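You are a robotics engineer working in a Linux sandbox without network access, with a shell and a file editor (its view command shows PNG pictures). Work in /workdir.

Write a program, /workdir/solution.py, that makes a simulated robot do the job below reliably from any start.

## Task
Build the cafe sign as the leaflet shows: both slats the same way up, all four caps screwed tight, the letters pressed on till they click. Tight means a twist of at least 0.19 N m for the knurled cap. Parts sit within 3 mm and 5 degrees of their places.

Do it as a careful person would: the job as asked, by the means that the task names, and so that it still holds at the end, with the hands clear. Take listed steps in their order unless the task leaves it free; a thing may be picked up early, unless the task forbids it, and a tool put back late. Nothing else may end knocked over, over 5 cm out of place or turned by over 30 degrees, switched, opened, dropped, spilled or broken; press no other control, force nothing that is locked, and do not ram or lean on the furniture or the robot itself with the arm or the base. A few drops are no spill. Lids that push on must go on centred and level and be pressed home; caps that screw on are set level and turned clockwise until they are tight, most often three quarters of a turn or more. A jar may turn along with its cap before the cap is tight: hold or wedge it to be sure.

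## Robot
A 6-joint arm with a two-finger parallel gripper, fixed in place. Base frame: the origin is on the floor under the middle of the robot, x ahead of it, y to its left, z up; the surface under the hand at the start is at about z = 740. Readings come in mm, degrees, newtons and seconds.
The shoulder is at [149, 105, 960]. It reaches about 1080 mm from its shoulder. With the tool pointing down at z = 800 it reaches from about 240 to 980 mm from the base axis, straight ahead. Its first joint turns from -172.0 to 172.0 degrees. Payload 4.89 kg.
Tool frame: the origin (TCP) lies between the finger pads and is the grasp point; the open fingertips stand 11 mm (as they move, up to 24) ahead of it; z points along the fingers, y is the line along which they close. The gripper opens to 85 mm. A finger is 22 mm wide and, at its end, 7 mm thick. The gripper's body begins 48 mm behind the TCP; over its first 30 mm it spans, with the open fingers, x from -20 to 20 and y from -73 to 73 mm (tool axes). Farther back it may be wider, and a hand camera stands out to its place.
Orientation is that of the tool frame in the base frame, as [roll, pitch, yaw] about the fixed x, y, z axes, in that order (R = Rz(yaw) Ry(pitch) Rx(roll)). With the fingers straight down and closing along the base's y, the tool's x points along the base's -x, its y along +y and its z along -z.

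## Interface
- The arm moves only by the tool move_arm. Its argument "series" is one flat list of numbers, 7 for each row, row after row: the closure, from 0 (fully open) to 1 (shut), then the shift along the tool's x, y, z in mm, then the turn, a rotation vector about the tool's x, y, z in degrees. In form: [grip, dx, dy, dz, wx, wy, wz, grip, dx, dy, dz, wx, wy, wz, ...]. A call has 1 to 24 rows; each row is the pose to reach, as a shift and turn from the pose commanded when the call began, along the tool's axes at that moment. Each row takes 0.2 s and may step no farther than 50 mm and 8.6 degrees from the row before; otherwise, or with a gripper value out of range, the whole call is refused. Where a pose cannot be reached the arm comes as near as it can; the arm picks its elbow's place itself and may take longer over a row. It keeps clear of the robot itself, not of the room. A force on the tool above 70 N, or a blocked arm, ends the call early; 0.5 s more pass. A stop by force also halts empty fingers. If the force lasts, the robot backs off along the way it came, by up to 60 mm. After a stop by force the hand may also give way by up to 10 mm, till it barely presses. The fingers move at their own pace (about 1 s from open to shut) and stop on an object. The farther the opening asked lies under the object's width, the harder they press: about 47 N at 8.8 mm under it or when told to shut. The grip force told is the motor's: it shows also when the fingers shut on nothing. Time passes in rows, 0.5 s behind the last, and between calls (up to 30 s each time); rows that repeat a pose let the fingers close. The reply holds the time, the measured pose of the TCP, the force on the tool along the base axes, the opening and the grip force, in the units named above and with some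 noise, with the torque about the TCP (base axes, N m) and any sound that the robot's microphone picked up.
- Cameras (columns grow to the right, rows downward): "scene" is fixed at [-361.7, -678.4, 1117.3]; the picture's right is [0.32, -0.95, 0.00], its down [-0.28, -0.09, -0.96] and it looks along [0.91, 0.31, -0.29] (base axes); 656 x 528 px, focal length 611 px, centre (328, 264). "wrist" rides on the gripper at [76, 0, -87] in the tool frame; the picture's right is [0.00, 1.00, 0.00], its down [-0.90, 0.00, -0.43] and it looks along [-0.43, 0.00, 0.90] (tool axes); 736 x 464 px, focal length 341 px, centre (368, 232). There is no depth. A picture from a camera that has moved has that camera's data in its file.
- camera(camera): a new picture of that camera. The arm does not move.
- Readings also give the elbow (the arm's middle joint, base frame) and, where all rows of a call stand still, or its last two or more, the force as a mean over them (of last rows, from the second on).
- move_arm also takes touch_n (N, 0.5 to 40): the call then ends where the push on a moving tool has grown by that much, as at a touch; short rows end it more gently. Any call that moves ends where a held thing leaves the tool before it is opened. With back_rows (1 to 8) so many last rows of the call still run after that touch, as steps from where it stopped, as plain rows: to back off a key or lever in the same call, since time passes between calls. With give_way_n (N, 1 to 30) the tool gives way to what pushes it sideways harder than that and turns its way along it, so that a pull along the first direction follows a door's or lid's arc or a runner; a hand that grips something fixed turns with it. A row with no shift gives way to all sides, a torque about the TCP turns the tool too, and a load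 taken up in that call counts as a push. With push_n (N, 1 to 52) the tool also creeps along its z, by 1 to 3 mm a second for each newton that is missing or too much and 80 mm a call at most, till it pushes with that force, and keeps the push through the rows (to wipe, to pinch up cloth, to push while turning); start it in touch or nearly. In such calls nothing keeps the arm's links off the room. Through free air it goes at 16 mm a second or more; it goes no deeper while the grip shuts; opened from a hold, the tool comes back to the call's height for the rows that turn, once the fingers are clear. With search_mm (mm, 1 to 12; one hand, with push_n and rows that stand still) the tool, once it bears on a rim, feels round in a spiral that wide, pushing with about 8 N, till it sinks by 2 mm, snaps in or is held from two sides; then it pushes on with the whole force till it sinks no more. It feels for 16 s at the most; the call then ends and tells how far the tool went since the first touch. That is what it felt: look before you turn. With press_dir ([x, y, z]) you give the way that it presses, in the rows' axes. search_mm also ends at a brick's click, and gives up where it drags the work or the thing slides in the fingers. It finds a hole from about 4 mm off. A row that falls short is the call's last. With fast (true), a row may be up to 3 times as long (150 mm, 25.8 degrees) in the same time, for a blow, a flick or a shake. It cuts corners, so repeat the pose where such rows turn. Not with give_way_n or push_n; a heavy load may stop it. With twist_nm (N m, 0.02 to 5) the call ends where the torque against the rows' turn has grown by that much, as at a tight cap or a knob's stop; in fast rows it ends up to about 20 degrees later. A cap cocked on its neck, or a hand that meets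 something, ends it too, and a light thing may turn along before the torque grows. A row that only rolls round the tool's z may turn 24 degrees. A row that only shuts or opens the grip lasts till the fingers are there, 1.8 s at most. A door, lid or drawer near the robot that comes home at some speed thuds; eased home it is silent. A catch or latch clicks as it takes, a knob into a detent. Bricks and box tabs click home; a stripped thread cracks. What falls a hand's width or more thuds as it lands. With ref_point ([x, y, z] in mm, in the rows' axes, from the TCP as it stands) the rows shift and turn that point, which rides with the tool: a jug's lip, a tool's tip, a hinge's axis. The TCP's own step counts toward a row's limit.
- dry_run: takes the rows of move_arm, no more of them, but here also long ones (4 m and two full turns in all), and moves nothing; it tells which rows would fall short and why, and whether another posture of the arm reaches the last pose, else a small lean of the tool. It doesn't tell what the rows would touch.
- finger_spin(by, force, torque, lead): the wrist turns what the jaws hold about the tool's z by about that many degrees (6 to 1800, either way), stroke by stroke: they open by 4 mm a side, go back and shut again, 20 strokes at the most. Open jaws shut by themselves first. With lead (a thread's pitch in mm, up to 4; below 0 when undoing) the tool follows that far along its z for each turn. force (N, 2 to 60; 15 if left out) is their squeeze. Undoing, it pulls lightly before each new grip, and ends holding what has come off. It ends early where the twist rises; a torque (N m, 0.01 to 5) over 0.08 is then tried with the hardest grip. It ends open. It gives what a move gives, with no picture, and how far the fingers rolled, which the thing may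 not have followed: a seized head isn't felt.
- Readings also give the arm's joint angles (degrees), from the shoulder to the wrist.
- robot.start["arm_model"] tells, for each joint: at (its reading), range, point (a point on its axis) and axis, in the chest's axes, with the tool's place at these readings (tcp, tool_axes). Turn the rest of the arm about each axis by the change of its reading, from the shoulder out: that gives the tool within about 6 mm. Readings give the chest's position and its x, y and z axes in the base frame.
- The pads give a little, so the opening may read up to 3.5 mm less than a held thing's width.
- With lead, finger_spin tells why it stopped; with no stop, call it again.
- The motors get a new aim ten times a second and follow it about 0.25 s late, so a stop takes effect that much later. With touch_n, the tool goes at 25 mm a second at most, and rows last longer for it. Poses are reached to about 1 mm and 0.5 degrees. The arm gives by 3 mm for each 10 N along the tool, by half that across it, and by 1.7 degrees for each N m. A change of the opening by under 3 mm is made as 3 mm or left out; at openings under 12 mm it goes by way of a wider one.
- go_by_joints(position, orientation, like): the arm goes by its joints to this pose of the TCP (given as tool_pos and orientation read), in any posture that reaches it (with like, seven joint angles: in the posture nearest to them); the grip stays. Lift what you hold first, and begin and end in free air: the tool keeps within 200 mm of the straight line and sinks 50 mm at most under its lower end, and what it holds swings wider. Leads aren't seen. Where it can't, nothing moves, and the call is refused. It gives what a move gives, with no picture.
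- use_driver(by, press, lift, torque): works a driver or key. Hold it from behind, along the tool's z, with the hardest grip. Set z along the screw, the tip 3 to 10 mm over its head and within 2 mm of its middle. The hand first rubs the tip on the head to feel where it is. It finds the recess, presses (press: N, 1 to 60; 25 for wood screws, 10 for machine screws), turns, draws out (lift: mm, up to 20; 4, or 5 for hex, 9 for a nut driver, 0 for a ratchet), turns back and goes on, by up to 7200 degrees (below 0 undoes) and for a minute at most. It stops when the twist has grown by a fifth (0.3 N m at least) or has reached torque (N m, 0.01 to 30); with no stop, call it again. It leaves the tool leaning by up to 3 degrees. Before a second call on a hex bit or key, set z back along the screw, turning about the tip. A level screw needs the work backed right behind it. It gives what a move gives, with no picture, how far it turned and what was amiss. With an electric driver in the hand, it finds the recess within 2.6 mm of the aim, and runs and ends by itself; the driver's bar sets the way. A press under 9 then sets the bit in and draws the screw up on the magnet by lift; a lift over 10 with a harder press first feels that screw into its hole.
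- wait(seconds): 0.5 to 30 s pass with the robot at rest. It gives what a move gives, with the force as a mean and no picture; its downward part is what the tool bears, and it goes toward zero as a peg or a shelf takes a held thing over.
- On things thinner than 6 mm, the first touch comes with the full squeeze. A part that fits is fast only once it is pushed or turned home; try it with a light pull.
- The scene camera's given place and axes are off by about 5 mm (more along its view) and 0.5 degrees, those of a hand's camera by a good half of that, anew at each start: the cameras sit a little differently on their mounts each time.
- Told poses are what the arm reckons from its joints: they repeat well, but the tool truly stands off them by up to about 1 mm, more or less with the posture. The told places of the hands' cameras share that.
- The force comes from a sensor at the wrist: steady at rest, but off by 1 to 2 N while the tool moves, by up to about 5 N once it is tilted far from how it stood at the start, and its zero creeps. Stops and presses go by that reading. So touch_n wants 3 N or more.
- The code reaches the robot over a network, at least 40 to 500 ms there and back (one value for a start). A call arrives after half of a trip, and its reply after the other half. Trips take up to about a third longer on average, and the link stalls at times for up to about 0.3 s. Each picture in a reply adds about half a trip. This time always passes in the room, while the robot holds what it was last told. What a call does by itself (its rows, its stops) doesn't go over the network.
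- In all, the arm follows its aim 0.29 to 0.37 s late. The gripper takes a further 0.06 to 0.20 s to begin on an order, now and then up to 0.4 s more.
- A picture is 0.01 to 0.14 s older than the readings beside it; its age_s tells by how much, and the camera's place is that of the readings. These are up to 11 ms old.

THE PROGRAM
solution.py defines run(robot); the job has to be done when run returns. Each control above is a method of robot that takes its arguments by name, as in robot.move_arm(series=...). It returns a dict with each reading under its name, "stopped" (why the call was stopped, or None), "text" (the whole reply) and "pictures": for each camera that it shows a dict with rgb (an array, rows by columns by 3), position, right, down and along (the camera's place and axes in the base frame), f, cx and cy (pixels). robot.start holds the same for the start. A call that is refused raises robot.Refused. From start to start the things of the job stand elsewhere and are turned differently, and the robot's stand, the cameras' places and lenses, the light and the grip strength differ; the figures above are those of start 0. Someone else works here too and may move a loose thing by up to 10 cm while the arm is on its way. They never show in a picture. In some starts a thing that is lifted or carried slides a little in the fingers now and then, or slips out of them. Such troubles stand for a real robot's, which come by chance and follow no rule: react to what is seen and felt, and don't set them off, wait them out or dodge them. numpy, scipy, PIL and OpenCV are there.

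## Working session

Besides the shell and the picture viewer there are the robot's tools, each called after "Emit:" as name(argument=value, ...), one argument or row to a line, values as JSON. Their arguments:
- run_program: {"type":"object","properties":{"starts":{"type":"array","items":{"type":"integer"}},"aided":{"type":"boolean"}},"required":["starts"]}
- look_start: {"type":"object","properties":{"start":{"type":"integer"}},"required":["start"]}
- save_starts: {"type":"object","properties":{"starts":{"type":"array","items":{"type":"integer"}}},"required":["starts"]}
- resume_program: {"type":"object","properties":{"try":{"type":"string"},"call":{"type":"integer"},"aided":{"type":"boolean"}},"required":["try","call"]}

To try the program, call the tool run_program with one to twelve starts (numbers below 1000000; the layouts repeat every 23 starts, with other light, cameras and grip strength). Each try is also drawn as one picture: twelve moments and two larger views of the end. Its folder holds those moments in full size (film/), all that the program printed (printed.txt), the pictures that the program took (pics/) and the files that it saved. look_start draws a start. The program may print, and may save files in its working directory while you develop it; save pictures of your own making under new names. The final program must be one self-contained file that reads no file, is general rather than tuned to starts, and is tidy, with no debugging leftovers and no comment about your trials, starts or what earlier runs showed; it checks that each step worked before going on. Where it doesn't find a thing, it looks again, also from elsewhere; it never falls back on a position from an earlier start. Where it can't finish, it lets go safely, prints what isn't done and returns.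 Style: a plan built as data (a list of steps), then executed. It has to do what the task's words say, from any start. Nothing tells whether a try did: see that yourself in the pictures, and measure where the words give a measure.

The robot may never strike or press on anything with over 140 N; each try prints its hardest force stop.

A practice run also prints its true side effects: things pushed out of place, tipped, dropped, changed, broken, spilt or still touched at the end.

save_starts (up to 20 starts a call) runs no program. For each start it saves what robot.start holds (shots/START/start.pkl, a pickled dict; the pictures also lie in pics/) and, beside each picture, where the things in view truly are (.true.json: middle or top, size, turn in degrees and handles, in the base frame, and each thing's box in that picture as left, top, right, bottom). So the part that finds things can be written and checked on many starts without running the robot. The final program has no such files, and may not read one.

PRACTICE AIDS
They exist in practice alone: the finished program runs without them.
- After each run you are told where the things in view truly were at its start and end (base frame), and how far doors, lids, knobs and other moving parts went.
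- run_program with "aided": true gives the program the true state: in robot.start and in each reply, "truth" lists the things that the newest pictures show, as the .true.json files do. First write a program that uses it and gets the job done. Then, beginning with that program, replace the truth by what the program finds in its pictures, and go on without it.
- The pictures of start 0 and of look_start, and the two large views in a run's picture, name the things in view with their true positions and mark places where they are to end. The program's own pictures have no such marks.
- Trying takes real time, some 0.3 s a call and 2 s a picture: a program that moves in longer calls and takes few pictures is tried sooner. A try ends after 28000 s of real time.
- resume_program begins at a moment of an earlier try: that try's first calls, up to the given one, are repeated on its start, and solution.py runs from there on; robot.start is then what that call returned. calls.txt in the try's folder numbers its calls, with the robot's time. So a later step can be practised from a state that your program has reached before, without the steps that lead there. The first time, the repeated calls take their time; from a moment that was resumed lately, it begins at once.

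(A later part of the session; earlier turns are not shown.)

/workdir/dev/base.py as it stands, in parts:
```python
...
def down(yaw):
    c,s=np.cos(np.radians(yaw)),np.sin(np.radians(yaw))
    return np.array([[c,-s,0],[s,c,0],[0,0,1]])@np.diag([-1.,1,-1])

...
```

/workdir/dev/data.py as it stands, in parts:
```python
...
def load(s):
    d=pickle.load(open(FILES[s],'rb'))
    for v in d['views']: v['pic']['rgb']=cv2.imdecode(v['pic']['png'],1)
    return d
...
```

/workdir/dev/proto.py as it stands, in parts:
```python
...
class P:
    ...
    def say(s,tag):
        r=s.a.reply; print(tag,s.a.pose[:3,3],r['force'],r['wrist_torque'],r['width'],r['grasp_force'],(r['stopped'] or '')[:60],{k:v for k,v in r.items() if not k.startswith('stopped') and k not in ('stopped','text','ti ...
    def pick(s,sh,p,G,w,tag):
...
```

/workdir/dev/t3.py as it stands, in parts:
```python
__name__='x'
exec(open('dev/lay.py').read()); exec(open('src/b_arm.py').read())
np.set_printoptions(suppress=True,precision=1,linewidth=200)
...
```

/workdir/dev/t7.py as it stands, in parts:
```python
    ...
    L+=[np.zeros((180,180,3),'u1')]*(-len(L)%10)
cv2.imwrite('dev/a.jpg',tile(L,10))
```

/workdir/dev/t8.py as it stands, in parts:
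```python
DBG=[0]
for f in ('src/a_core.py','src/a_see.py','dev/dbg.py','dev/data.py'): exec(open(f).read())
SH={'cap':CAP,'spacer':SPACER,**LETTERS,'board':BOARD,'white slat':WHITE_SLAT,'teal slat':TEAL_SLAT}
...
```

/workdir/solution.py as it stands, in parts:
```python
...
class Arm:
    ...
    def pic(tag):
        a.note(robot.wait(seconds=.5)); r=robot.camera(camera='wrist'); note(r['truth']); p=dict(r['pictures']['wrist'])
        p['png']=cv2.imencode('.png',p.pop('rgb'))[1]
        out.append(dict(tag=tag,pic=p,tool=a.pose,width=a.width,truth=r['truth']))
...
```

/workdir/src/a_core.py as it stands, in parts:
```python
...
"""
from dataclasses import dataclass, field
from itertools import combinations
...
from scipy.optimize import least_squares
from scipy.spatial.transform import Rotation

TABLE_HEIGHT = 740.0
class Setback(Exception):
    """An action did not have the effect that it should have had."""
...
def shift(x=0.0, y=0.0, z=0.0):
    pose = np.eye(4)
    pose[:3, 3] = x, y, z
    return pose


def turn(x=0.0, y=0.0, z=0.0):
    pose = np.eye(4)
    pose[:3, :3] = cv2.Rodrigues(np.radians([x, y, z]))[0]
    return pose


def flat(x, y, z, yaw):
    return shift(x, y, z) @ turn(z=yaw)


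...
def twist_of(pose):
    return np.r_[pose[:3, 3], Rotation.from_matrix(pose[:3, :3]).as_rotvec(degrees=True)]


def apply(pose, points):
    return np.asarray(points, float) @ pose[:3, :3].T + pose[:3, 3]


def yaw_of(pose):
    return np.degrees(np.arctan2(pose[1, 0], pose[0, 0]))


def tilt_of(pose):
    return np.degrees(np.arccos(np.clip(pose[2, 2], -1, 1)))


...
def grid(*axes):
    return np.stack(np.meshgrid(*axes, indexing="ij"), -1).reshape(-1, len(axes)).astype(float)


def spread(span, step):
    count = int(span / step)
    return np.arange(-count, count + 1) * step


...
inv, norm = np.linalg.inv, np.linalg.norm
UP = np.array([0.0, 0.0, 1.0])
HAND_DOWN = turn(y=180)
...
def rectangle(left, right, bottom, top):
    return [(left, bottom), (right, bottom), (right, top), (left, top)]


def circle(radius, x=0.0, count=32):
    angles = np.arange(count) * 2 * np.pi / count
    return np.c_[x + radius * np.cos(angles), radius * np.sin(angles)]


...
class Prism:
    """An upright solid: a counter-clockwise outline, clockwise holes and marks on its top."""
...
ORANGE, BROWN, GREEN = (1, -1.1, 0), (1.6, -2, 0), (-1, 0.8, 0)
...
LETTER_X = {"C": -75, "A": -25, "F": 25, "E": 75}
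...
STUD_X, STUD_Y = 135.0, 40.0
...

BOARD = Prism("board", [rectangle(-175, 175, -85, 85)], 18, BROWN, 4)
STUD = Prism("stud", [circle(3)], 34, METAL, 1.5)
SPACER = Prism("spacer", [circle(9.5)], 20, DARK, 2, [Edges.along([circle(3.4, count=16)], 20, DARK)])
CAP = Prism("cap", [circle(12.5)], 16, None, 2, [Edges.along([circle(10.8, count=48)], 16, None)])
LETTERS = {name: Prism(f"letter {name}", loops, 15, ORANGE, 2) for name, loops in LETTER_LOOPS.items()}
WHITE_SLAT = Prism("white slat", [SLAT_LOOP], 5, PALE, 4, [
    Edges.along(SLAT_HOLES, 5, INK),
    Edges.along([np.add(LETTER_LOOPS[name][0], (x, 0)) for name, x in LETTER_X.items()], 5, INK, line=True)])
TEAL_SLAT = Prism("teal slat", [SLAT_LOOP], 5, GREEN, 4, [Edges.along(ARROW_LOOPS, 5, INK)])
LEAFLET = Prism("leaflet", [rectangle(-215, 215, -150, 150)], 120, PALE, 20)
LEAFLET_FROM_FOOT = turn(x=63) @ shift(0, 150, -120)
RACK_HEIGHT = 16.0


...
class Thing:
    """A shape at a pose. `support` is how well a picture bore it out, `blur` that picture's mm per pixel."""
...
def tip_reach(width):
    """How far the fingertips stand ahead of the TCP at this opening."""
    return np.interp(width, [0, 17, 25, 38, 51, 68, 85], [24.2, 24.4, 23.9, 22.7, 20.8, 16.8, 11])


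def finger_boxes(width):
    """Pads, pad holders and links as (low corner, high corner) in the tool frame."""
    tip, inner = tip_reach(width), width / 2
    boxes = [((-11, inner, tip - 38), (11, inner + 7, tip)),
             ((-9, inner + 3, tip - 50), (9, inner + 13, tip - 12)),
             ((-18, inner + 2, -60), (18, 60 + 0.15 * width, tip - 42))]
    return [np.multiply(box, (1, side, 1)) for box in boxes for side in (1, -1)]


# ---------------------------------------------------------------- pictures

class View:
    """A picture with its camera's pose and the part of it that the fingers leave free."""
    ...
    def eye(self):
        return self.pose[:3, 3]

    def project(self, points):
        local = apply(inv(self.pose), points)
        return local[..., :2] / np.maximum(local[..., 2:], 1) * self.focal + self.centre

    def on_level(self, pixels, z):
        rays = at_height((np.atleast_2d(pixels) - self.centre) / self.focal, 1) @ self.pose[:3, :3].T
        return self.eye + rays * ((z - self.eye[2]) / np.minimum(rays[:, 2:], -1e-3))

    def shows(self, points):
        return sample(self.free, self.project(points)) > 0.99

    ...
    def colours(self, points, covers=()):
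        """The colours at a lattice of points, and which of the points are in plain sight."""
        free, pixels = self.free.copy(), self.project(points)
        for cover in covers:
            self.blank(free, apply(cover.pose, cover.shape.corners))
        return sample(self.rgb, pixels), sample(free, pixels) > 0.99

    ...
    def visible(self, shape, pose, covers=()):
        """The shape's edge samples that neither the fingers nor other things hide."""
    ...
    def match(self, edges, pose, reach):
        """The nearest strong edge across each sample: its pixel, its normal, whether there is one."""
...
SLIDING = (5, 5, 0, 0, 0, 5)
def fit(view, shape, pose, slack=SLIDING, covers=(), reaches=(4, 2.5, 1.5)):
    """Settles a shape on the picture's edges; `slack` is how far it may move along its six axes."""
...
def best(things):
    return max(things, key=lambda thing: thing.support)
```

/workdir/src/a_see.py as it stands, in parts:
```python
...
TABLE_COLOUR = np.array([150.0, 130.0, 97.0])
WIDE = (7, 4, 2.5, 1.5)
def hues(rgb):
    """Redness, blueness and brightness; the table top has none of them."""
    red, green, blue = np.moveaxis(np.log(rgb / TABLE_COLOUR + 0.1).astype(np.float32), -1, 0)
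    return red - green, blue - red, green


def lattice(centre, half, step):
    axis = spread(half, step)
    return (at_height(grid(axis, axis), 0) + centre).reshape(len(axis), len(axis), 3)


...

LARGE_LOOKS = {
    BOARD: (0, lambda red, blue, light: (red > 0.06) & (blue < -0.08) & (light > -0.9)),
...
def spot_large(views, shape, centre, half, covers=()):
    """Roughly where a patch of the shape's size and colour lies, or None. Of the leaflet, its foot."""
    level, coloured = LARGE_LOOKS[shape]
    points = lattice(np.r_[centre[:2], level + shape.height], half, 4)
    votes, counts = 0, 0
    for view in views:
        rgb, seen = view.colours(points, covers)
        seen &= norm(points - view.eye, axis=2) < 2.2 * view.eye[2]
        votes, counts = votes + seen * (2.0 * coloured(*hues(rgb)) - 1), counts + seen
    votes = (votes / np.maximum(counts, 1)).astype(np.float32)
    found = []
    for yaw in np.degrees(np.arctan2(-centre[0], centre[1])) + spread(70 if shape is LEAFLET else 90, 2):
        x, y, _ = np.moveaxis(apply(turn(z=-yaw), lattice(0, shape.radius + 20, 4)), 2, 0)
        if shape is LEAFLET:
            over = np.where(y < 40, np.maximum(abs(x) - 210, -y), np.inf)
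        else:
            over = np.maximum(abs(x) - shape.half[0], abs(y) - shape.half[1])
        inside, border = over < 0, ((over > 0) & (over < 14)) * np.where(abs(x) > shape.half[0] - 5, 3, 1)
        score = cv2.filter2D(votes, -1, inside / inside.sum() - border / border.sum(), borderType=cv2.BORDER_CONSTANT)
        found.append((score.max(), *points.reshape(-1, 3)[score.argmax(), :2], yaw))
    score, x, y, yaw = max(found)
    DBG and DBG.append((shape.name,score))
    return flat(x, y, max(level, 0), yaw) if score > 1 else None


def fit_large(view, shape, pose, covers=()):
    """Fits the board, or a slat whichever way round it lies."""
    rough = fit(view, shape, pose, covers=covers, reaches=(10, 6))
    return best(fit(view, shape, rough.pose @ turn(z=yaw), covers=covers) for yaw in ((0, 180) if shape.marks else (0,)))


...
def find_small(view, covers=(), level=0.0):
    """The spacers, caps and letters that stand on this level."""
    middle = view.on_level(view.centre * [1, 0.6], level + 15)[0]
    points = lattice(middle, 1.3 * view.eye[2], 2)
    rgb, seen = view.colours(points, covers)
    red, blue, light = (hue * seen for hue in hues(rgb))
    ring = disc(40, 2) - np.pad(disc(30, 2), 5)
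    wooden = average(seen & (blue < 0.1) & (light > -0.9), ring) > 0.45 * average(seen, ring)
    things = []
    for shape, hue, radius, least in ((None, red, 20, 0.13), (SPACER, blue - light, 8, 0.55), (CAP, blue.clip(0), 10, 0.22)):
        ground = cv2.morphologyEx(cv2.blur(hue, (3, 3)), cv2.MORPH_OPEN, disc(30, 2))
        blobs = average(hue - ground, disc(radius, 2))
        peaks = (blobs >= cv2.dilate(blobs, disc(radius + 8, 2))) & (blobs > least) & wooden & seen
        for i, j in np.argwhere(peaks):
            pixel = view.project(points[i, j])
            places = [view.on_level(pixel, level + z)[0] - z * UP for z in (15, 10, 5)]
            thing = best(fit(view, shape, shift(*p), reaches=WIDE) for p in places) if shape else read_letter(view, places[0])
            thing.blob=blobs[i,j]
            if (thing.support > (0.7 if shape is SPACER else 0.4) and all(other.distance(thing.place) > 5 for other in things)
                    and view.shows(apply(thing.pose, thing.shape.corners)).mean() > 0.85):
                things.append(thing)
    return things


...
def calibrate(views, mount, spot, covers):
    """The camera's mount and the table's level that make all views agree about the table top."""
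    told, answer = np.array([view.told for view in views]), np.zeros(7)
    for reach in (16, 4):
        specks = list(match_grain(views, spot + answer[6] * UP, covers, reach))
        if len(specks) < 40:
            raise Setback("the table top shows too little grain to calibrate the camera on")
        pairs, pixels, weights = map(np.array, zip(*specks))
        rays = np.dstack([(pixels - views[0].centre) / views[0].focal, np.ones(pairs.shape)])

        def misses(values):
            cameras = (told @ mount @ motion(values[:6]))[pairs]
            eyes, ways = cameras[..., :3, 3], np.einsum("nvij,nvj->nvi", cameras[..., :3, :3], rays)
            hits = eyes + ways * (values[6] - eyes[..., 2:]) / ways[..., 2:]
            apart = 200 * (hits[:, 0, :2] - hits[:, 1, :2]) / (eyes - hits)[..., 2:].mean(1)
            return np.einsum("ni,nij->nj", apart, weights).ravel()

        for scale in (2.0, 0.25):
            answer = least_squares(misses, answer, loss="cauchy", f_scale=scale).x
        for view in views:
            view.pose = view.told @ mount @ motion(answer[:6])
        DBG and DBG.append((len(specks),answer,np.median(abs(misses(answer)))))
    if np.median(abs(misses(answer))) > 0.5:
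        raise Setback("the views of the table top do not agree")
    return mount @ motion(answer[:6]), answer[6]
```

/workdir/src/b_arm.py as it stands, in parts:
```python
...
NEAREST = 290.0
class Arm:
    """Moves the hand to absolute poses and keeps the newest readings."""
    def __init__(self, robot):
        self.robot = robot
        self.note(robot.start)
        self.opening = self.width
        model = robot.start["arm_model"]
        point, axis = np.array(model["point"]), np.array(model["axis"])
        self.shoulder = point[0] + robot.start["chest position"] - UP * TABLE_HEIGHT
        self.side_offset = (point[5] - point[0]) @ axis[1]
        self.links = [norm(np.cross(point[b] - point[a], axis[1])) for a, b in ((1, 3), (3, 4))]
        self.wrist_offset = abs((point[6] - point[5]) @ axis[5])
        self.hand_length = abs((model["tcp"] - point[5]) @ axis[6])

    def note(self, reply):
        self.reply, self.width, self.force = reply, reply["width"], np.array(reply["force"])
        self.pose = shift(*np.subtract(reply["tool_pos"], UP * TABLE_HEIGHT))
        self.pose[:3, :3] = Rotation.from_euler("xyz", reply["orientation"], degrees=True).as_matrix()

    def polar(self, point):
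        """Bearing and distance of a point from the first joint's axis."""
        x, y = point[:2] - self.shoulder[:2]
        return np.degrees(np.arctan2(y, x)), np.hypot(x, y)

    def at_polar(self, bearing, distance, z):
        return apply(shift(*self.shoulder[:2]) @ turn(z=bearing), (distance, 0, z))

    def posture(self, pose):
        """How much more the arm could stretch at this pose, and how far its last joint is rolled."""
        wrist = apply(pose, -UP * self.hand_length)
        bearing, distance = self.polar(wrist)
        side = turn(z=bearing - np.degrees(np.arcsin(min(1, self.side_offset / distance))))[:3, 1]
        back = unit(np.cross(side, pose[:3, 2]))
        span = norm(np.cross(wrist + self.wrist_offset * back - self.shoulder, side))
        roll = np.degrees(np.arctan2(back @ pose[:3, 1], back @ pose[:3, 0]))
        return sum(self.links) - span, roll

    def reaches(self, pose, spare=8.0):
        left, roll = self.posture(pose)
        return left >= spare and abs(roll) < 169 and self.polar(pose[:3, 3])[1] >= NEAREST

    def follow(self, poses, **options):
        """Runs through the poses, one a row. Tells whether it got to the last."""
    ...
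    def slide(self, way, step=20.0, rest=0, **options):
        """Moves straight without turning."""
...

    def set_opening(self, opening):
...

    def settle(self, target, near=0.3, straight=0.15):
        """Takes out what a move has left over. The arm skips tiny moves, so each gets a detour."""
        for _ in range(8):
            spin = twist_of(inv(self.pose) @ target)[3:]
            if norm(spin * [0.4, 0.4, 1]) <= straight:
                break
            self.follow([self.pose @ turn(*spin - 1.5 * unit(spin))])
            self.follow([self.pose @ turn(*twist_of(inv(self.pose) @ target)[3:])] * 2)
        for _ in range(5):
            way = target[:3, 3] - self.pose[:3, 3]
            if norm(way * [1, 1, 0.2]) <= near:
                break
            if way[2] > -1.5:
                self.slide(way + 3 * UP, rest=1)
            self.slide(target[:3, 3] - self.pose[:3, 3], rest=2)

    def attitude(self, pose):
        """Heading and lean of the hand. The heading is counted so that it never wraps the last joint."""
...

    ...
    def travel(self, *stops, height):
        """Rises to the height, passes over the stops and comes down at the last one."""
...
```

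```bash
cd /workdir; python3 - <<'E'
import re
s=open('src/a_core.py').read()
s=s.replace("from dataclasses import dataclass, field","from dataclasses import dataclass").replace("from scipy.spatial.transform","from scipy.spatial import Delaunay\nfrom scipy.spatial.transform")
s=s.replace("rectangle(-175, 175, -85, 85)","rectangle(-174.6, 174.6, -84.6, 84.6)").replace("[circle(9.5)]","[circle(9.42)]").replace("circle(10.8, count=48)","circle(10.72, count=48)")
s=s.replace("RACK_HEIGHT = 16.0\n",'RACK = Prism("rack", [rectangle(-125, 125, -48, 48)], 16, BROWN, 20)\n')
s=s.replace("(9, inner + 13, tip - 12)","(9, inner + 13, tip - 17)")
s=s.replace('''# ---------------------------------------------------------------- pictures
''','''def hand_points(width):
    """Points all over the fingers, the gripper's body and the camera, in the tool frame."""
    boxes = [*finger_boxes(width), ((-38, -60, -150), (38, 60, -60)), ((40, -30, -125), (105, 30, -75))]
    return np.vstack([grid(*np.linspace(low, high, 4).T) for low, high in boxes])


# ---------------------------------------------------------------- pictures
''')
open('src/a_core.py','w').write(s)

s=open('src/a_see.py').read()
s=s.replace("    DBG and DBG.append((shape.name,score))\n","    log('spot', shape.name, score)  #DBG\n").replace("            thing.blob=blobs[i,j]\n","")
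s=s.replace("        DBG and DBG.append((len(specks),answer,np.median(abs(misses(answer)))))\n","        log('cal', len(specks), answer, np.median(abs(misses(answer))))  #DBG\n")
i=s.index("LARGE_LOOKS = {"); j=s.index("    votes, counts = 0, 0")
s=s[:i]+'''COLOURED = {
    BOARD: lambda red, blue, light: (red > 0.06) & (blue < -0.08) & (light > -0.9),
    TEAL_SLAT: lambda red, blue, light: red < -0.3,
    WHITE_SLAT: lambda red, blue, light: (blue > 0.17) & (red > -0.3) & (light > 0),
    LEAFLET: lambda red, blue, light: (blue > 0.12) & (light > -0.3),
}


def wood_share(views, place):
    """How much of what the views show round this place has the colour of wood."""
    looks = [view.colours(lattice(place, 100, 10)) for view in views]
    return sum((seen & (hues(rgb)[1] < 0.1)).sum() for rgb, seen in looks) / (1 + sum(seen.sum() for _, seen in looks))


def spot_large(views, shape, centre, half, level=0.0, covers=()):
    """Roughly where a patch of the shape's size and colour lies, or None. Of the leaflet, its foot."""
    points = lattice(np.r_[centre[:2], 0 if shape is LEAFLET else level + shape.height], half, 4)
'''+s[j:]
s=s.replace("2.0 * coloured(","2.0 * COLOURED[shape](").replace("flat(x, y, max(level, 0), yaw)","flat(x, y, level, yaw)")
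s=s.replace('''def fit_large(view, shape, pose, covers=()):
    """Fits the board, or a slat whichever way round it lies."""
''','''def fit_large(views, shape, pose, covers=()):
    """Fits the board, or a slat whichever way round it lies, in the view that shows it best."""
    view = max(views, key=lambda v: v.shows(apply(pose, shape.rim.points)).mean() - norm(v.eye - pose[:3, 3]) / 2000)
''')
s=s.replace("(0.7 if shape is SPACER else 0.4)","(0.65 if shape else 0.45) and thing.blur < 2.2\n                   ")
open('src/a_see.py','w').write(s)

s=open('src/b_arm.py').read()
s=s.replace("        self.robot = robot\n","        self.robot, self.table, self.sounds = robot, TABLE_HEIGHT, \"\"\n")
s=s.replace('''np.subtract(reply["tool_pos"], UP * TABLE_HEIGHT))''','''np.subtract(reply["tool_pos"], UP * self.table))''')
s=s.replace('''        self.reply, self.width, self.force = reply, reply["width"], np.array(reply["force"])
''','''        self.reply, self.width = reply, reply["width"]
        self.sounds += str(reply.get("heard") or "")
        if reply.get("heard") or reply.get("stopped"): log('   reply', reply.get("heard"), (reply.get("stopped") or '')[:70], reply['tool_pos'], reply['force'], reply['wrist_torque'], reply['width'])  #DBG
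''')
s=s.replace('''    def posture(self, pose):''','''    def above(self, place, z):
        """The hand pointing down over a place, or as near as it gets, its camera on the robot's side."""
        bearing, distance = self.polar(place)
        return flat(*self.at_polar(bearing, np.clip(distance, NEAREST + 60, 820), z), bearing) @ HAND_DOWN

    def posture(self, pose):''')
s=s.replace('''    def settle(self''','''    def roll(self, angle, **options):
        """Turns the hand about its own axis; clockwise from above, if it points down."""
        steps = np.linspace(0, angle, int(abs(angle) / 23.5) + 2)[1:]
        return self.follow([self.pose @ turn(z=step) for step in steps], **options)

    def settle(self''')
open('src/b_arm.py','w').write(s)
E
cat > src/c_bench.py <<'E'


# ---------------------------------------------------------------- what is on the bench

CRUISE, LOOKOUT, SURVEY_HEIGHT = 100.0, 160.0, 305.0
CAMERA_IN_TOOL = np.array([76.4, 0.0, -87.4])
STUDS = grid([-STUD_X, STUD_X], [-STUD_Y, STUD_Y], [BOARD.height])


@dataclass(frozen=True)
class Seat:
    """A part's place on the board.

    The part rests `perch` above it on the tips of its studs or pins, and `rest` above it once it
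    is on them but not yet fastened.
    """
    shape: Prism
    x: float
    y: float
    z: float
    perch: float
    rest: float = 0.0

    def on(self, board, gap=0.0):
        return board @ shift(self.x, self.y, self.z + gap)


WHITE_SEAT, TEAL_SEAT = Seat(WHITE_SLAT, 0, STUD_Y, 38, 14), Seat(TEAL_SLAT, 0, -STUD_Y, 38, 14)


class Bench:
    """Looks at the bench and keeps track of what lies where."""

    def __init__(self, robot):
        self.robot, self.arm = robot, Arm(robot)
        told = View(robot.start["pictures"]["wrist"]).told
        self.camera, self.gain = shift(*CAMERA_IN_TOOL @ self.arm.pose[:3, :3].T @ told[:3, :3]), 1.0
        self.board = self.table = self.held = None
        self.loose, self.fitted, self.leaflet, self.racks = [], [], [], []
        self.surveys, self.poor_spots = 0, []

    def look(self, pose=None, height=CRUISE):
        """A picture from the wrist, taken at rest, here or with the hand at the given pose."""
        if pose is not None:
            self.arm.travel(pose, height=height)
        self.arm.note(self.robot.wait(seconds=0.5))
        picture = self.robot.camera(camera="wrist")["pictures"]["wrist"]
        keep(picture, self)  #DBG
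        return View(picture, self.camera, self.gain, self.arm.pose, self.arm.width)

    def in_hand(self):
        return [Thing(self.held.shape, self.arm.pose @ self.held.pose)] if self.held else []

    def on_board(self):
        return ([Thing(STUD, self.board @ shift(*stud)) for stud in STUDS]
                + [Thing(seat.shape, seat.on(self.board)) for seat in self.fitted])

    def obstacles(self):
        return [Thing(BOARD, self.board), *self.on_board(), *self.loose, *self.leaflet, *self.racks]

    def table_spots(self, nearest, farthest):
        """Points that are surely on the table, since they lie among the things that were found on it."""
        points = lattice(self.board[:3, 3], 800, 20).reshape(-1, 3)
        distance = self.arm.polar(points.T - np.r_[self.arm.shoulder[:2], 0][:, None] * 0)[1] if False else norm(points[:, :2] - self.arm.shoulder[:2], axis=1)
        return points[(self.table.find_simplex(points[:, :2]) >= 0) & (nearest < distance) & (distance < farthest)]

    def note_small(self, view):
        """Notes the small parts in this view, in place of what older or poorer views showed there."""
        covers = [thing for thing in self.obstacles() if thing not in self.loose or not thing.shape.small]
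        found = find_small(view, [thing for thing in covers if thing.shape is not RACK] + self.in_hand())
        for thing in found:
            rivals = [old for old in self.loose if old.shape.small and old.distance(thing.place) < 6]
            if all(thing.blur < max(old.blur, 1.0) for old in rivals):
                self.loose = [old for old in self.loose if old not in rivals] + [thing]

    def note_slats(self, views, centre, half):
        """Notes the slats that are still loose, on their rack or off it."""
        for seat in (TEAL_SEAT, WHITE_SEAT):
            for level in () if seat in self.fitted else (RACK.height, 0.0):
                pose = spot_large(views, seat.shape, centre, half, level, self.leaflet)
                if pose is not None and self.note_slat(views, seat.shape, pose):
                    break

    def note_slat(self, views, shape, pose):
        slat = fit_large(views, shape, pose)
        log(' slat', shape.name, twist_of(slat.pose), slat.support)  #DBG
        if slat.support > 0.55:
            self.loose = [old for old in self.loose if old.shape is not shape] + [slat]
        return slat.support > 0.55

    def survey(self):
        """Looks over the bench from two rings of places, which differ from one survey to the next."""
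        arm, scene = self.arm, View(self.robot.start["pictures"]["scene"])
        middle = arm.polar(scene.on_level(scene.centre, 0)[0] if self.board is None else self.board[:3, 3])[0]
        aside, ahead = [(0, 0), (14, 60), (-14, -60)][self.surveys % 3]
        way = 1 if arm.polar(arm.pose[:3, 3])[0] < middle else -1
        self.surveys, arm.opening = self.surveys + 1, 85
        views = [self.look(arm.above(arm.at_polar(middle + aside + way * bearing, 450 + ahead, 0), SURVEY_HEIGHT), SURVEY_HEIGHT)
                 for bearing in spread(45, 45)]
        if self.table is None:
            balance = TABLE_COLOUR / np.median(views[1].rgb[views[1].free > 0], 0)
            self.gain *= balance
            for view in views:
                view.rgb *= balance
        centre = self.spot_board(views, arm.at_polar(middle, 650, 0), 750)
        middle = middle if centre is None else arm.polar(centre[:3, 3])[0]
        places = [arm.at_polar(middle + aside - way * bearing, 750 + ahead, 0) for bearing in spread(48, 24)]
        views += [self.look(arm.above(place, SURVEY_HEIGHT)) for place in places if wood_share(views, place) > 0.5]
        board = self.spot_board(views, arm.at_polar(middle, 650, 0), 750)
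        if board is None:
            raise Setback("the board is not to be seen")
        self.board, self.loose = board, []
        foot = spot_large(views, LEAFLET, board[:3, 3], 600)
        if foot is not None:
            self.leaflet = [Thing(LEAFLET, foot @ LEAFLET_FROM_FOOT)]
        self.note_slats(views, board[:3, 3], 650)
        for view in views:
            self.note_small(view)
        if self.table is None:
            self.racks = [Thing(RACK, slat.pose @ shift(z=-RACK.height)) for slat in self.loose if slat.place[2] > 8]
            sure = [thing for thing in self.obstacles() if thing.support > 0.8 and thing.shape is not LEAFLET]
            self.table = Delaunay(np.vstack([apply(thing.pose, thing.shape.corners)[:, :2] for thing in sure]))
        log('survey', len(views), twist_of(board), [(t.shape.name, *t.place[:2].round().tolist(), round(t.support, 2)) for t in self.loose])  #DBG

    def calibrate_camera(self):
        """Looks at one bare spot of the table from all sides."""
        spots = self.table_spots(430, 740)
        room = np.min([np.minimum(thing.distance(spots) * (4 if thing.shape.small else 1), 260)
                       for thing in self.obstacles() + self.poor_spots], 0)
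        room[np.min([thing.distance(spots) for thing in self.leaflet], 0, initial=999) < 180] = 0
        spot = spots[room.argmax()]
        self.poor_spots.append(Thing(CAP, shift(*spot)))
        frame = flat(*spot, self.arm.polar(spot)[0])
        self.arm.travel(frame @ flat(0, 0, SURVEY_HEIGHT, 60) @ HAND_DOWN, height=0)
        views = [self.look(frame @ turn(*lean) @ flat(0, 0, distance, roll) @ HAND_DOWN) for *lean, roll, distance in (
            (0, 0, 135, 120), (25, 0, 60, 150), (0, 0, 0, 100), (0, -25, 0, 150),
            (0, 20, 0, 150), (-25, 0, -60, 150), (0, 0, -135, 120))]
        self.camera, level = calibrate(views, self.camera, spot, self.obstacles())
        self.arm.table += level
        self.arm.note(self.arm.reply)
        bare = [rgb[seen] for rgb, seen in (view.colours(lattice(spot, 120, 5), self.obstacles()) for view in views)]
        self.gain *= TABLE_COLOUR / np.median(np.vstack(bare), 0)

    def spot_board(self, views, centre, half):
        """The board's pose, found anew by its colour or by that of the white slat on it; or None."""
        seat = WHITE_SEAT if WHITE_SEAT in self.fitted else Seat(BOARD, 0, 0, 0, 0)
        pose = spot_large(views, seat.shape, centre, half, seat.z, self.leaflet + self.in_hand())
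        if pose is None:
            return None
        pose = fit_large(views, seat.shape, pose, self.in_hand()).pose
        if self.board is not None and pose[:3, 0] @ self.board[:3, 0] < 0:
            pose = pose @ turn(z=180)
        return pose @ inv(seat.on(np.eye(4)))

    def track_board(self, view, slack=SLIDING):
        """Corrects the board's pose, and tells whether it is still about where it was."""
        seen = fit(view, BOARD, self.board, slack, self.on_board() + self.in_hand() + self.loose, WIDE)
        log(' board', twist_of(inv(self.board) @ seen.pose)[[0, 1, 5]], seen.support); draw(view, [seen], 'board', self.on_board() + self.in_hand())  #DBG
        if seen.support > 0.55:
            self.board = seen.pose
        return seen.support > 0.55

    def view_board(self):
        """Looks across the whole board, after searching for it if it has been moved."""
        arm = self.arm
        for _ in range(2):
            poses = [self.board @ turn(z=yaw) @ shift(x, 0, LOOKOUT) @ HAND_DOWN
                     for x in (0, -30, 30, -60, 60, -100, 100, -150, 150) for yaw in (90, -90)]
            poses = [pose for pose in poses if arm.reaches(pose) and abs(arm.posture(pose)[1]) < 115]
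            if poses:
                view = self.look(min(poses[:2], key=lambda pose: norm(pose - self.board @ shift(z=LOOKOUT))
                                     + abs(arm.attitude(pose)[0] - arm.attitude(arm.pose)[0]) / 20))
                if self.track_board(view):
                    return view
            view = self.look(arm.above(self.board[:3, 3], SURVEY_HEIGHT))
            board = self.spot_board([view], self.board[:3, 3], 400)
            if board is not None:
                self.board = board
            elif not self.held:
                self.survey()
        raise Setback("the board is not where it was")

    def view_part(self, view, seat, gap):
        """The part at a seat as this view shows it, and whether it sits there as it should."""
        shape, pose = seat.shape, seat.on(self.board, gap)
        covers = [thing for thing in self.on_board() if norm(thing.place - seat.on(self.board)[:3, 3]) > 1]
        part = fit(view, shape, pose, (3, 3, 0, 0, 0, 3) if shape.small else (3, 3, 5, 1, 3, 3), covers, WIDE)
        off = twist_of(inv(pose) @ part.pose)
        log(' check', shape.name, off, part.support); draw(view, [part], 'check', covers)  #DBG
        return part, part.support > 0.5 and norm(off[:3]) < 2.8 and norm(off[3:5]) < 1.5 and abs(off[5]) < 4
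E
python3 - <<'E'
s=open('/workdir/src/c_bench.py').read()
s=s.replace("self.arm.polar(points.T - np.r_[self.arm.shoulder[:2], 0][:, None] * 0)[1] if False else ","")
open('/workdir/src/c_bench.py','w').write(s)
E
cat > src/d_build.py <<'E'


# ---------------------------------------------------------------- handling the parts

PLAY, SQUEEZE = 10.0, 12.0
CAP_TORQUE = 0.28


@dataclass
class Grasp:
    """The hand's pose in the frame of a part, and the part's width between the fingers."""
    hand: np.ndarray
    width: float
    cost: float
    lean: float
    direct: bool = False


def grasps(shape, lean):
    """The ways to take a shape with the hand leaning so far from upright, to either side."""
    if shape.round:
        holds = [(0, 0, 3.5, yaw, 2 * shape.radius, 0) for yaw in range(0, 360, 10)]
    elif shape.small:
        holds = [(-7 if shape is LETTERS["F"] else 0, 0, 3, yaw, 40, 0) for yaw in (0, 180)]
        holds += [(0, 0 if shape is LETTERS["A"] else 9, 3, yaw, 32, 150) for yaw in (90, -90)]
    else:
        holds = [(x, 0, -11, yaw, 52, 3 * abs(x)) for x in spread(20, 20) for yaw in (0, 180)]
    for x, y, lowest, yaw, width, cost in holds:
        for angle in {lean, -lean}:
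            corner = 11 * np.sin(np.radians(angle))
            tips = flat(x, y, lowest, yaw) @ shift(corner, 0, abs(corner)) @ turn(y=-angle) @ HAND_DOWN
            yield Grasp(tips @ shift(z=-tip_reach(width)), width, cost + 8 * lean, lean)


class Builder(Bench):
    """The actions that the plan is made of. Each raises Setback unless it has seen or felt its result."""

    def clearance(self, pose, opening, part=None):
        """How near the hand at this pose comes to anything but the part."""
        points = apply(pose, hand_points(opening))
        others = [thing for thing in self.obstacles() if thing is not part and (thing.shape is not RACK or opening < 55)]
        return min(points[:, 2].min() + 8, *(thing.distance(points).min() for thing in others))

    def plan_grasp(self, part, seat):
        """The best grasp within reach, or None. It is direct if the part can go on to its seat in it."""
        arm, choices = self.arm, []
        for lean in (0, 12, 22, 30, 38, 46):
            for grasp in grasps(part.shape, lean):
                hand, there = part.pose @ grasp.hand, seat.on(self.board) @ grasp.hand
                if not all(arm.reaches(shift(z=z) @ hand, 8 if lean < 46 else 2) for z in (0, 80)):
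                    continue
                grasp.direct = not (lean and part.shape.small) and (part.shape.round or arm.reaches(there))
                ends = [hand, there] if grasp.direct and not part.shape.round else [hand]
                room = self.clearance(hand, grasp.width + PLAY, part)
                grasp.cost += max(abs(arm.posture(end)[1]) for end in ends) / 2 + 400 * (not grasp.direct)
                grasp.cost += 4 * max(0, 10 - room) ** 2
                if room > 0.5 and (grasp.direct or part.shape.small):
                    choices.append(grasp)
            if choices and part.shape.small:
                break
        return min(choices, key=lambda grasp: grasp.cost, default=None)

    def approach(self, seat):
        """Finds a part for the seat and makes sure of it from close by. Gives it with its grasp."""
        arm, shape, surveyed = self.arm, seat.shape, False
        for _ in range(10):
            guesses = [thing for thing in self.loose if thing.shape is shape] or [
                thing for thing in self.loose if thing.shape.tone is shape.tone is ORANGE and thing.blur > 0.8]
            plans = [(guess, grasp) for guess in guesses if (grasp := self.plan_grasp(guess, seat))]
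            if not plans:
                if surveyed:
                    break
                self.survey()
                surveyed = True
                continue
            guess, grasp = min(plans, key=lambda plan: plan[1].cost - 300 * plan[0].support)
            arm.opening = grasp.width + PLAY
            backed = [guess.pose @ grasp.hand @ shift(x, 0, -80) for x in (-30, 0)]
            view = self.look(next(filter(arm.reaches, backed), backed[-1]))
            slats = [thing for thing in self.loose if not thing.shape.small]
            self.loose.remove(guess)
            self.note_small(view)
            for slat in () if shape.small else slats:
                self.note_slat([view], slat.shape, slat.pose)
            there = [thing for thing in self.loose if norm(thing.place - guess.place) < 12]
            log(' approach', shape.name, guess.place, grasp.lean, grasp.cost, [(t.shape.name, t.place - guess.place, t.support) for t in there]); draw(view, there, 'approach')  #DBG
            if there and there[0].shape is shape and (grasp := self.plan_grasp(there[0], seat)):
                return there[0], grasp
            if not there:
                self.look_round(guess.place)
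        raise Setback(f"no {shape.name} was found where the hand can take it")

    def look_round(self, place):
        """Notes what lies round a place from which a part has gone."""
        self.arm.opening = 85
        view = self.look(self.arm.above(place, SURVEY_HEIGHT))
        self.note_slats([view], place, 400)
        self.note_small(view)

    def grips(self, width):
        return -4 < self.arm.width - width < 2.5 and self.arm.reply["grasp_force"] > 5

    def pick_up(self, part, grasp):
        arm, above = self.arm, shift(z=22) @ part.pose @ grasp.hand
        arm.opening = grasp.width + PLAY
        arm.travel(above, height=CRUISE if norm(twist_of(inv(arm.pose) @ above)[3:]) > 12 else above[2, 3] + 30)
        arm.settle(above, 0.7, 0.6)
        if not arm.slide(part.pose[:3] @ grasp.hand[:, 3] - arm.pose[:3, 3], 4, touch_n=6):
            raise Setback(f"the fingers met something beside the {part.shape.name}")
        arm.set_opening(grasp.width - SQUEEZE)
        view = self.look()
        seen = fit(view, part.shape, part.pose, reaches=WIDE)
        log(' gripped', grasp.lean, arm.width, arm.reply['grasp_force'], twist_of(inv(part.pose) @ seen.pose)[[0, 1, 5]], seen.support, arm.posture(arm.pose)); draw(view, [seen], 'grip')  #DBG
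        if not self.grips(grasp.width) or seen.support < 0.4:
            raise Setback(f"the fingers did not get the {part.shape.name}")
        self.loose.remove(part)
        self.held = Thing(part.shape, inv(arm.pose) @ seen.pose, seen.support)
        self.held_width, self.taken_from = grasp.width, seen.pose

    def let_go(self):
        self.held = None
        self.arm.set_opening(min(85, self.arm.width + PLAY + 1))

    def set_down(self, twists=(0, 30, -30, 60, -60)):
        """Puts a small part on a free spot within easy reach, and a slat back where it came from."""
        arm, held = self.arm, self.held
        if held.shape.small:
            spots = self.table_spots(430, 850)
            room = np.min([thing.distance(spots) for thing in self.obstacles()], 0)
            order = np.argsort(norm(spots - arm.pose[:3, 3], axis=1) - 20 * np.minimum(room, 65))
            turned = yaw_of(arm.pose @ held.pose) - arm.polar(arm.pose[:3, 3])[0]
            places = (flat(*spots[i], arm.polar(spots[i])[0] + turned + twist) for i in order[:80] for twist in twists)
            place = next((place for place in places if arm.reaches(place @ inv(held.pose))
                          and self.clearance(place @ inv(held.pose), self.held_width + PLAY) > 6), self.taken_from)
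        else:
            place = self.taken_from
        self.carry(shift(z=16) @ place @ inv(held.pose))
        arm.slide(-18 * UP, 2, touch_n=4)
        log(' set down', twist_of(inv(place) @ arm.pose @ held.pose))  #DBG
        self.let_go()
        self.loose.append(Thing(held.shape, place, 1.0, 1.0))

    def carry(self, hand):
        """Takes the held part to where the hand has this pose. A slat is turned well clear of the leaflet."""
        arm, stops = self.arm, [hand]
        if not self.held.shape.small and norm(twist_of(inv(arm.pose) @ hand)[3:]) > 15:
            bearing, distance = arm.polar(self.board[:3, 3])
            place = arm.at_polar(bearing, min(distance, max(600, distance - 90)), CRUISE)
            stops = [shift(*place - pose[:3, 3]) @ pose for pose in (arm.pose, hand)] + stops
        arm.travel(*stops, height=CRUISE)

    def fetch(self, seat):
        """Takes a part for the seat. One that can't go there as it lies is first put down better."""
        for _ in range(3):
            part, grasp = self.approach(seat)
            self.pick_up(part, grasp)
            if grasp.direct:
                return
            self.set_down(*() if grasp.lean else [(60, -60, 30, -30)])
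        raise Setback(f"the {seat.shape.name} can't be held the way that its seat needs")

    def track_held(self, view):
        """Corrects the held part's pose in the hand, since it may have slid."""
        arm, held, shape = self.arm, self.held, self.held.shape
        if not self.grips(self.held_width):
            raise Setback(f"the {shape.name} is no longer in the fingers")
        poses = [shift(z=-drop) @ arm.pose @ held.pose for drop in range(-2, 15, 2)]
        sunk = best(fit(view, shape, pose, (0.1, 0.1, 3, 0, 0, 1) if shape.small else (1, 1, 3, 1, 3, 1)) for pose in poses)
        turned = best(fit(view, shape, pose, (2, 2, 3, 6, 6, 3), reaches=WIDE) for pose in poses)
        seen = turned if turned.support > sunk.support + 0.2 else sunk
        log(' held', twist_of(inv(arm.pose @ held.pose) @ sunk.pose), sunk.support, twist_of(inv(arm.pose @ held.pose) @ turned.pose), turned.support); draw(view, [seen], 'held')  #DBG
        if seen.support < 0.5 * held.support:
            raise Setback(f"the {shape.name} has turned in the fingers")
        held.pose = inv(arm.pose) @ seen.pose

    def over_stud(self, seat):
        """A heading for the hand over a stud from which the camera sees both edges of that corner."""
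        outward = np.degrees(np.arctan2(np.sign(seat.y), np.sign(seat.x)))
        hands = {aside: seat.on(self.board, 25) @ turn(z=outward + 180 + aside) @ HAND_DOWN for aside in spread(90, 45)}
        return hands[min(hands, key=lambda aside: abs(self.arm.posture(hands[aside])[1]) + 0.7 * abs(aside))]

    def line_up(self, seat, nudge):
        """Holds the part just above the tips of its studs or pins, as the camera sees both."""
        arm, shape, spin = self.arm, seat.shape, np.eye(4)
        for _ in range(3):
            if shape.round:
                spin = turn(z=yaw_of(inv(self.board) @ self.over_stud(seat) @ self.held.pose))
            hover = seat.on(self.board, seat.perch + 14) @ spin @ inv(self.held.pose)
            if not arm.reaches(hover, 3):
                raise Setback(f"the seat of the {shape.name} is out of reach")
            self.carry(hover)
            view = self.look()
            self.track_held(view)
            before = self.board
            if self.track_board(view, SLIDING if shape.small else (0, 3, 0, 0, 0, 1)) and (
                    shape.small or norm(twist_of(inv(before) @ self.board)) < 2):
                break
            self.view_board()
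        else:
            raise Setback("the board keeps moving")
        board = self.board if shape.small else before
        if shape.tone is ORANGE:
            covers = [thing for thing in self.on_board() if thing.shape.small] + self.in_hand()
            slat = fit(view, WHITE_SLAT, WHITE_SEAT.on(board), (3, 3, 0.3, 0, 0, 1), covers)
            log(' print', twist_of(inv(WHITE_SEAT.on(board)) @ slat.pose), slat.support)  #DBG
            board = slat.pose @ inv(WHITE_SEAT.on(np.eye(4))) if slat.support > 0.5 else board
        if shape is SPACER: st = fit(view, STUD, seat.on(board), (2, 2, 0, 0, 0, 0), self.in_hand()); log(' stud', (inv(arm.pose) @ st.pose)[:2, 3] - (inv(arm.pose) @ seat.on(board))[:2, 3], st.support)  #DBG
        arm.settle(seat.on(board, seat.perch + 4) @ flat(*nudge) @ spin @ inv(self.held.pose))
        log(' lined', twist_of(inv(seat.on(board) @ spin) @ arm.pose @ self.held.pose), arm.posture(arm.pose))  #DBG

    def gap(self, seat):
        return (self.arm.pose @ self.held.pose)[2, 3] - seat.z

    def engaged(self, seat):
        """Whether the held part has gone down over its studs or pins."""
        if self.gap(seat) > seat.rest + 2:
            self.track_held(self.look())
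        log(' gap', self.gap(seat), self.arm.reply['force'], self.arm.reply['wrist_torque'])  #DBG
        return self.gap(seat) <= seat.rest + 2

    def insert(self, seat):
        """Lowers the held part on to its seat, feeling for the studs or pins if it lands on them."""
        arm = self.arm
        for nudge in ((0, 0, 0, 0), (0.8, 0, 0, 0), (-0.8, 0, 0, 0), (0, 0.6, 0, 0.3), (0, -0.6, 0, -0.3)):
            self.line_up(seat, nudge)
            arm.slide((seat.rest - 2.5 - self.gap(seat)) * UP, 1.8, touch_n=4)
            if self.engaged(seat):
                return
            arm.follow([arm.pose] * 2, push_n=6, search_mm=2.5)
            log(' searched', arm.reply['text'][:200].replace('\n', ' '))  #DBG
            if self.engaged(seat):
                return
        raise Setback(f"the {seat.shape.name} does not go down on to its seat")

    def push_till_click(self, forces):
        for force in forces:
            if "snap" not in self.arm.sounds:
                self.arm.follow([self.arm.pose] * 5, push_n=force)
                log(' push', force, self.arm.pose[:3, 3], self.arm.reply['force'])  #DBG
        self.arm.follow([self.arm.pose] * 3, push_n=2)
        return "snap" in self.arm.sounds

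    def mount(self, seat):
        """Brings a part to its seat and makes sure that it stays there."""
        self.draw_board_near()
        self.fetch(seat)
        self.arm.sounds = ""
        self.insert(seat)
        if seat.shape.tone is ORANGE:
            self.push_till_click((18, 32))
        self.let_go()
        part, seated = self.view_part(self.view_board(), seat, seat.rest * (seat.shape is CAP))
        if not seated:
            if part.support > 0.5:
                self.loose.append(part)
            raise Setback(f"the {seat.shape.name} is not seen in its place")
        self.fitted.append(seat)

    def hand_over(self, seat, hand):
        """Brings the open hand to a pose over a fitted part, wherever the board is by now."""
        relative = inv(self.board) @ hand
        while not self.track_board(self.look(shift(z=8) @ self.board @ relative)):
            self.view_board()
            raise Setback("the board has been moved")
        self.arm.settle(self.board @ relative, 0.3, 0.6)

    def press_home(self, seat):
        """Presses on a letter with the fingertips, unless it has clicked already."""
        arm = self.arm
        if "snap" in arm.sounds:
            return
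        hands = [seat.on(self.board, 22) @ grasp.hand for grasp in grasps(seat.shape, 0) if grasp.width == 40]
        arm.opening = 24
        self.hand_over(seat, min(hands, key=lambda hand: abs(arm.posture(hand)[1])))
        arm.slide(-14 * UP, 2, touch_n=4)
        if not self.push_till_click((30, 42, 52, 52)):
            raise Setback(f"the {seat.shape.name} did not click")

    def tighten(self, seat):
        """Runs a cap down its thread in long turns of the wrist, then tries it with the full twist."""
        arm, width = self.arm, 2 * CAP.radius
        hand = seat.on(self.board, 25 + tip_reach(width)) @ HAND_DOWN
        arm.opening = width + PLAY
        self.hand_over(seat, hand @ turn(z=arm.posture(hand)[1] - 162))
        if not arm.slide(-21 * UP, 4, touch_n=6):
            raise Setback("the fingers met something beside the cap")
        for _ in range(8):
            arm.set_opening(width - 5)
            free = arm.roll(324, twist_nm=0.2, push_n=4)
            log(' stroke', free, arm.pose[:3, 3], arm.posture(arm.pose)[1], arm.reply['force'], arm.reply['wrist_torque'], arm.width, arm.reply['grasp_force'])  #DBG
            if not free:
                break
            arm.set_opening(width + PLAY)
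            arm.roll(-324)
        for _ in range(2):
            arm.note(self.robot.finger_spin(by=720, force=15, torque=CAP_TORQUE, lead=1.0))
            log(' spin', arm.pose[:3, 3], arm.reply.get('fingers rolled'), arm.reply.get('strokes'))  #DBG
            if "torque asked" in (arm.reply["stopped"] or ""):
                break
        else:
            raise Setback("the cap does not get tight")
        self.let_go()
        if not self.view_part(self.view_board(), seat, 0)[1]:
            raise Setback("the cap is not seen down on the slat")

    def out_of_reach(self, board):
        """By how much each stud lies too far off for an upright hand above it."""
        return np.array([12 - self.arm.posture(board @ shift(x, y, CRUISE) @ HAND_DOWN)[0] for x, y, _ in STUDS])

    def plan_pull(self):
        """The stud and the pull on it that bring the board nearest without running it into anything."""
        choices = []
        for stud in apply(self.board, STUDS[self.out_of_reach(self.board) < 75]):
            bearing, lever = self.arm.polar(stud)[0], stud - self.board[:3, 3]
            for aside, length in grid(spread(60, 15), [15, 30, 45]):
                pull = turn(z=bearing + aside)[:3, 0] * -length
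                spin = np.degrees(np.cross(lever, pull)[2] / (lever @ lever + 150 ** 2))
                board = flat(*stud + pull, spin) @ shift(*-stud) @ self.board
                rim = apply(board, BOARD.rim.points + 17 * UP)
                hits = [thing for thing in self.loose + self.racks + self.leaflet if thing.distance(rim).min() < min(
                    20 if thing.shape.small else 12, thing.distance(apply(self.board @ inv(board), rim)).min() - 1)]
                cost = norm(np.maximum(self.out_of_reach(board) + 6, 0)) + 0.1 * length + 0.02 * self.arm.polar(stud)[1]
                choices.append((cost + sum(10 if thing.shape.small else 100 for thing in hits), stud, pull))
        if not choices:
            raise Setback("the board is out of reach")
        return min(choices, key=lambda choice: choice[0])[1:]

    def draw_board_near(self):
        """Draws the board in by its studs, no farther than an upright hand needs to reach them all."""
        arm = self.arm
        for _ in range(8):
            if self.out_of_reach(self.board).max() <= 0:
                return
            stud, pull = self.plan_pull()
            tips = flat(*stud[:2], 49 if self.fitted else 34, arm.polar(stud)[0])
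            hands = [tips @ turn(y=-lean) @ HAND_DOWN @ shift(z=-tip_reach(0)) for lean in (0, 12, 24)]
            hand = next((hand for hand in hands if arm.reaches(shift(z=45) @ hand)), hands[-1])
            log(' pull', self.out_of_reach(self.board), stud, pull, tilt_of(hand))  #DBG
            arm.opening = 2 * CAP.radius + PLAY
            arm.travel(shift(z=24) @ hand, height=CRUISE)
            arm.settle(shift(z=24) @ hand, 0.7, 1.0)
            if arm.slide(-24 * UP, 4, touch_n=6):
                arm.set_opening(0)
                arm.slide(pull, 5, rest=1, touch_n=30)
                self.let_go()
            self.note_small(self.view_board())
        raise Setback("the board does not come within reach")

    def face_board(self):
        """Chooses the sign's top, the board being the same both ways: the slats need not be turned far."""
        self.view_board()
        ways = [turn(z=self.arm.polar(self.board[:3, 3])[0] - 90)] + [t.pose for t in self.loose if not t.shape.small]
        if sum(way[:3, 0] @ self.board[:3, 0] for way in ways) < 0:
            self.board = self.board @ turn(z=180)

    def inspect(self):
        self.arm.opening = 85
        view = self.view_board()
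        amiss = [seat.shape.name for seat in self.fitted
                 if seat.shape is not SPACER and not self.view_part(view, seat, 0)[1]]
        if amiss:
            raise Setback(f"not seen in place: {', '.join(amiss)}")

    def recover(self):
        """Empties the hand safely and lifts it clear. Looks for a part that has fallen out of it."""
        arm = self.arm
        arm.note(self.robot.wait(seconds=1.0))
        fallen = self.held and not self.grips(self.held_width)
        if self.held and not fallen:
            self.set_down()
        else:
            self.let_go()
        arm.slide(max(0.0, CRUISE - arm.pose[2, 3]) * UP)
        if fallen:
            self.look_round(arm.pose[:3, 3])

    def withdraw(self):
        bearing, distance = self.arm.polar(self.arm.pose[:3, 3])
        self.arm.travel(self.arm.above(self.arm.at_polar(bearing, min(distance, 550), 0), SURVEY_HEIGHT), height=LOOKOUT)


# ---------------------------------------------------------------- the plan

@dataclass
class Step:
    goal: str
    action: Callable
    arguments: tuple = ()


def make_plan():
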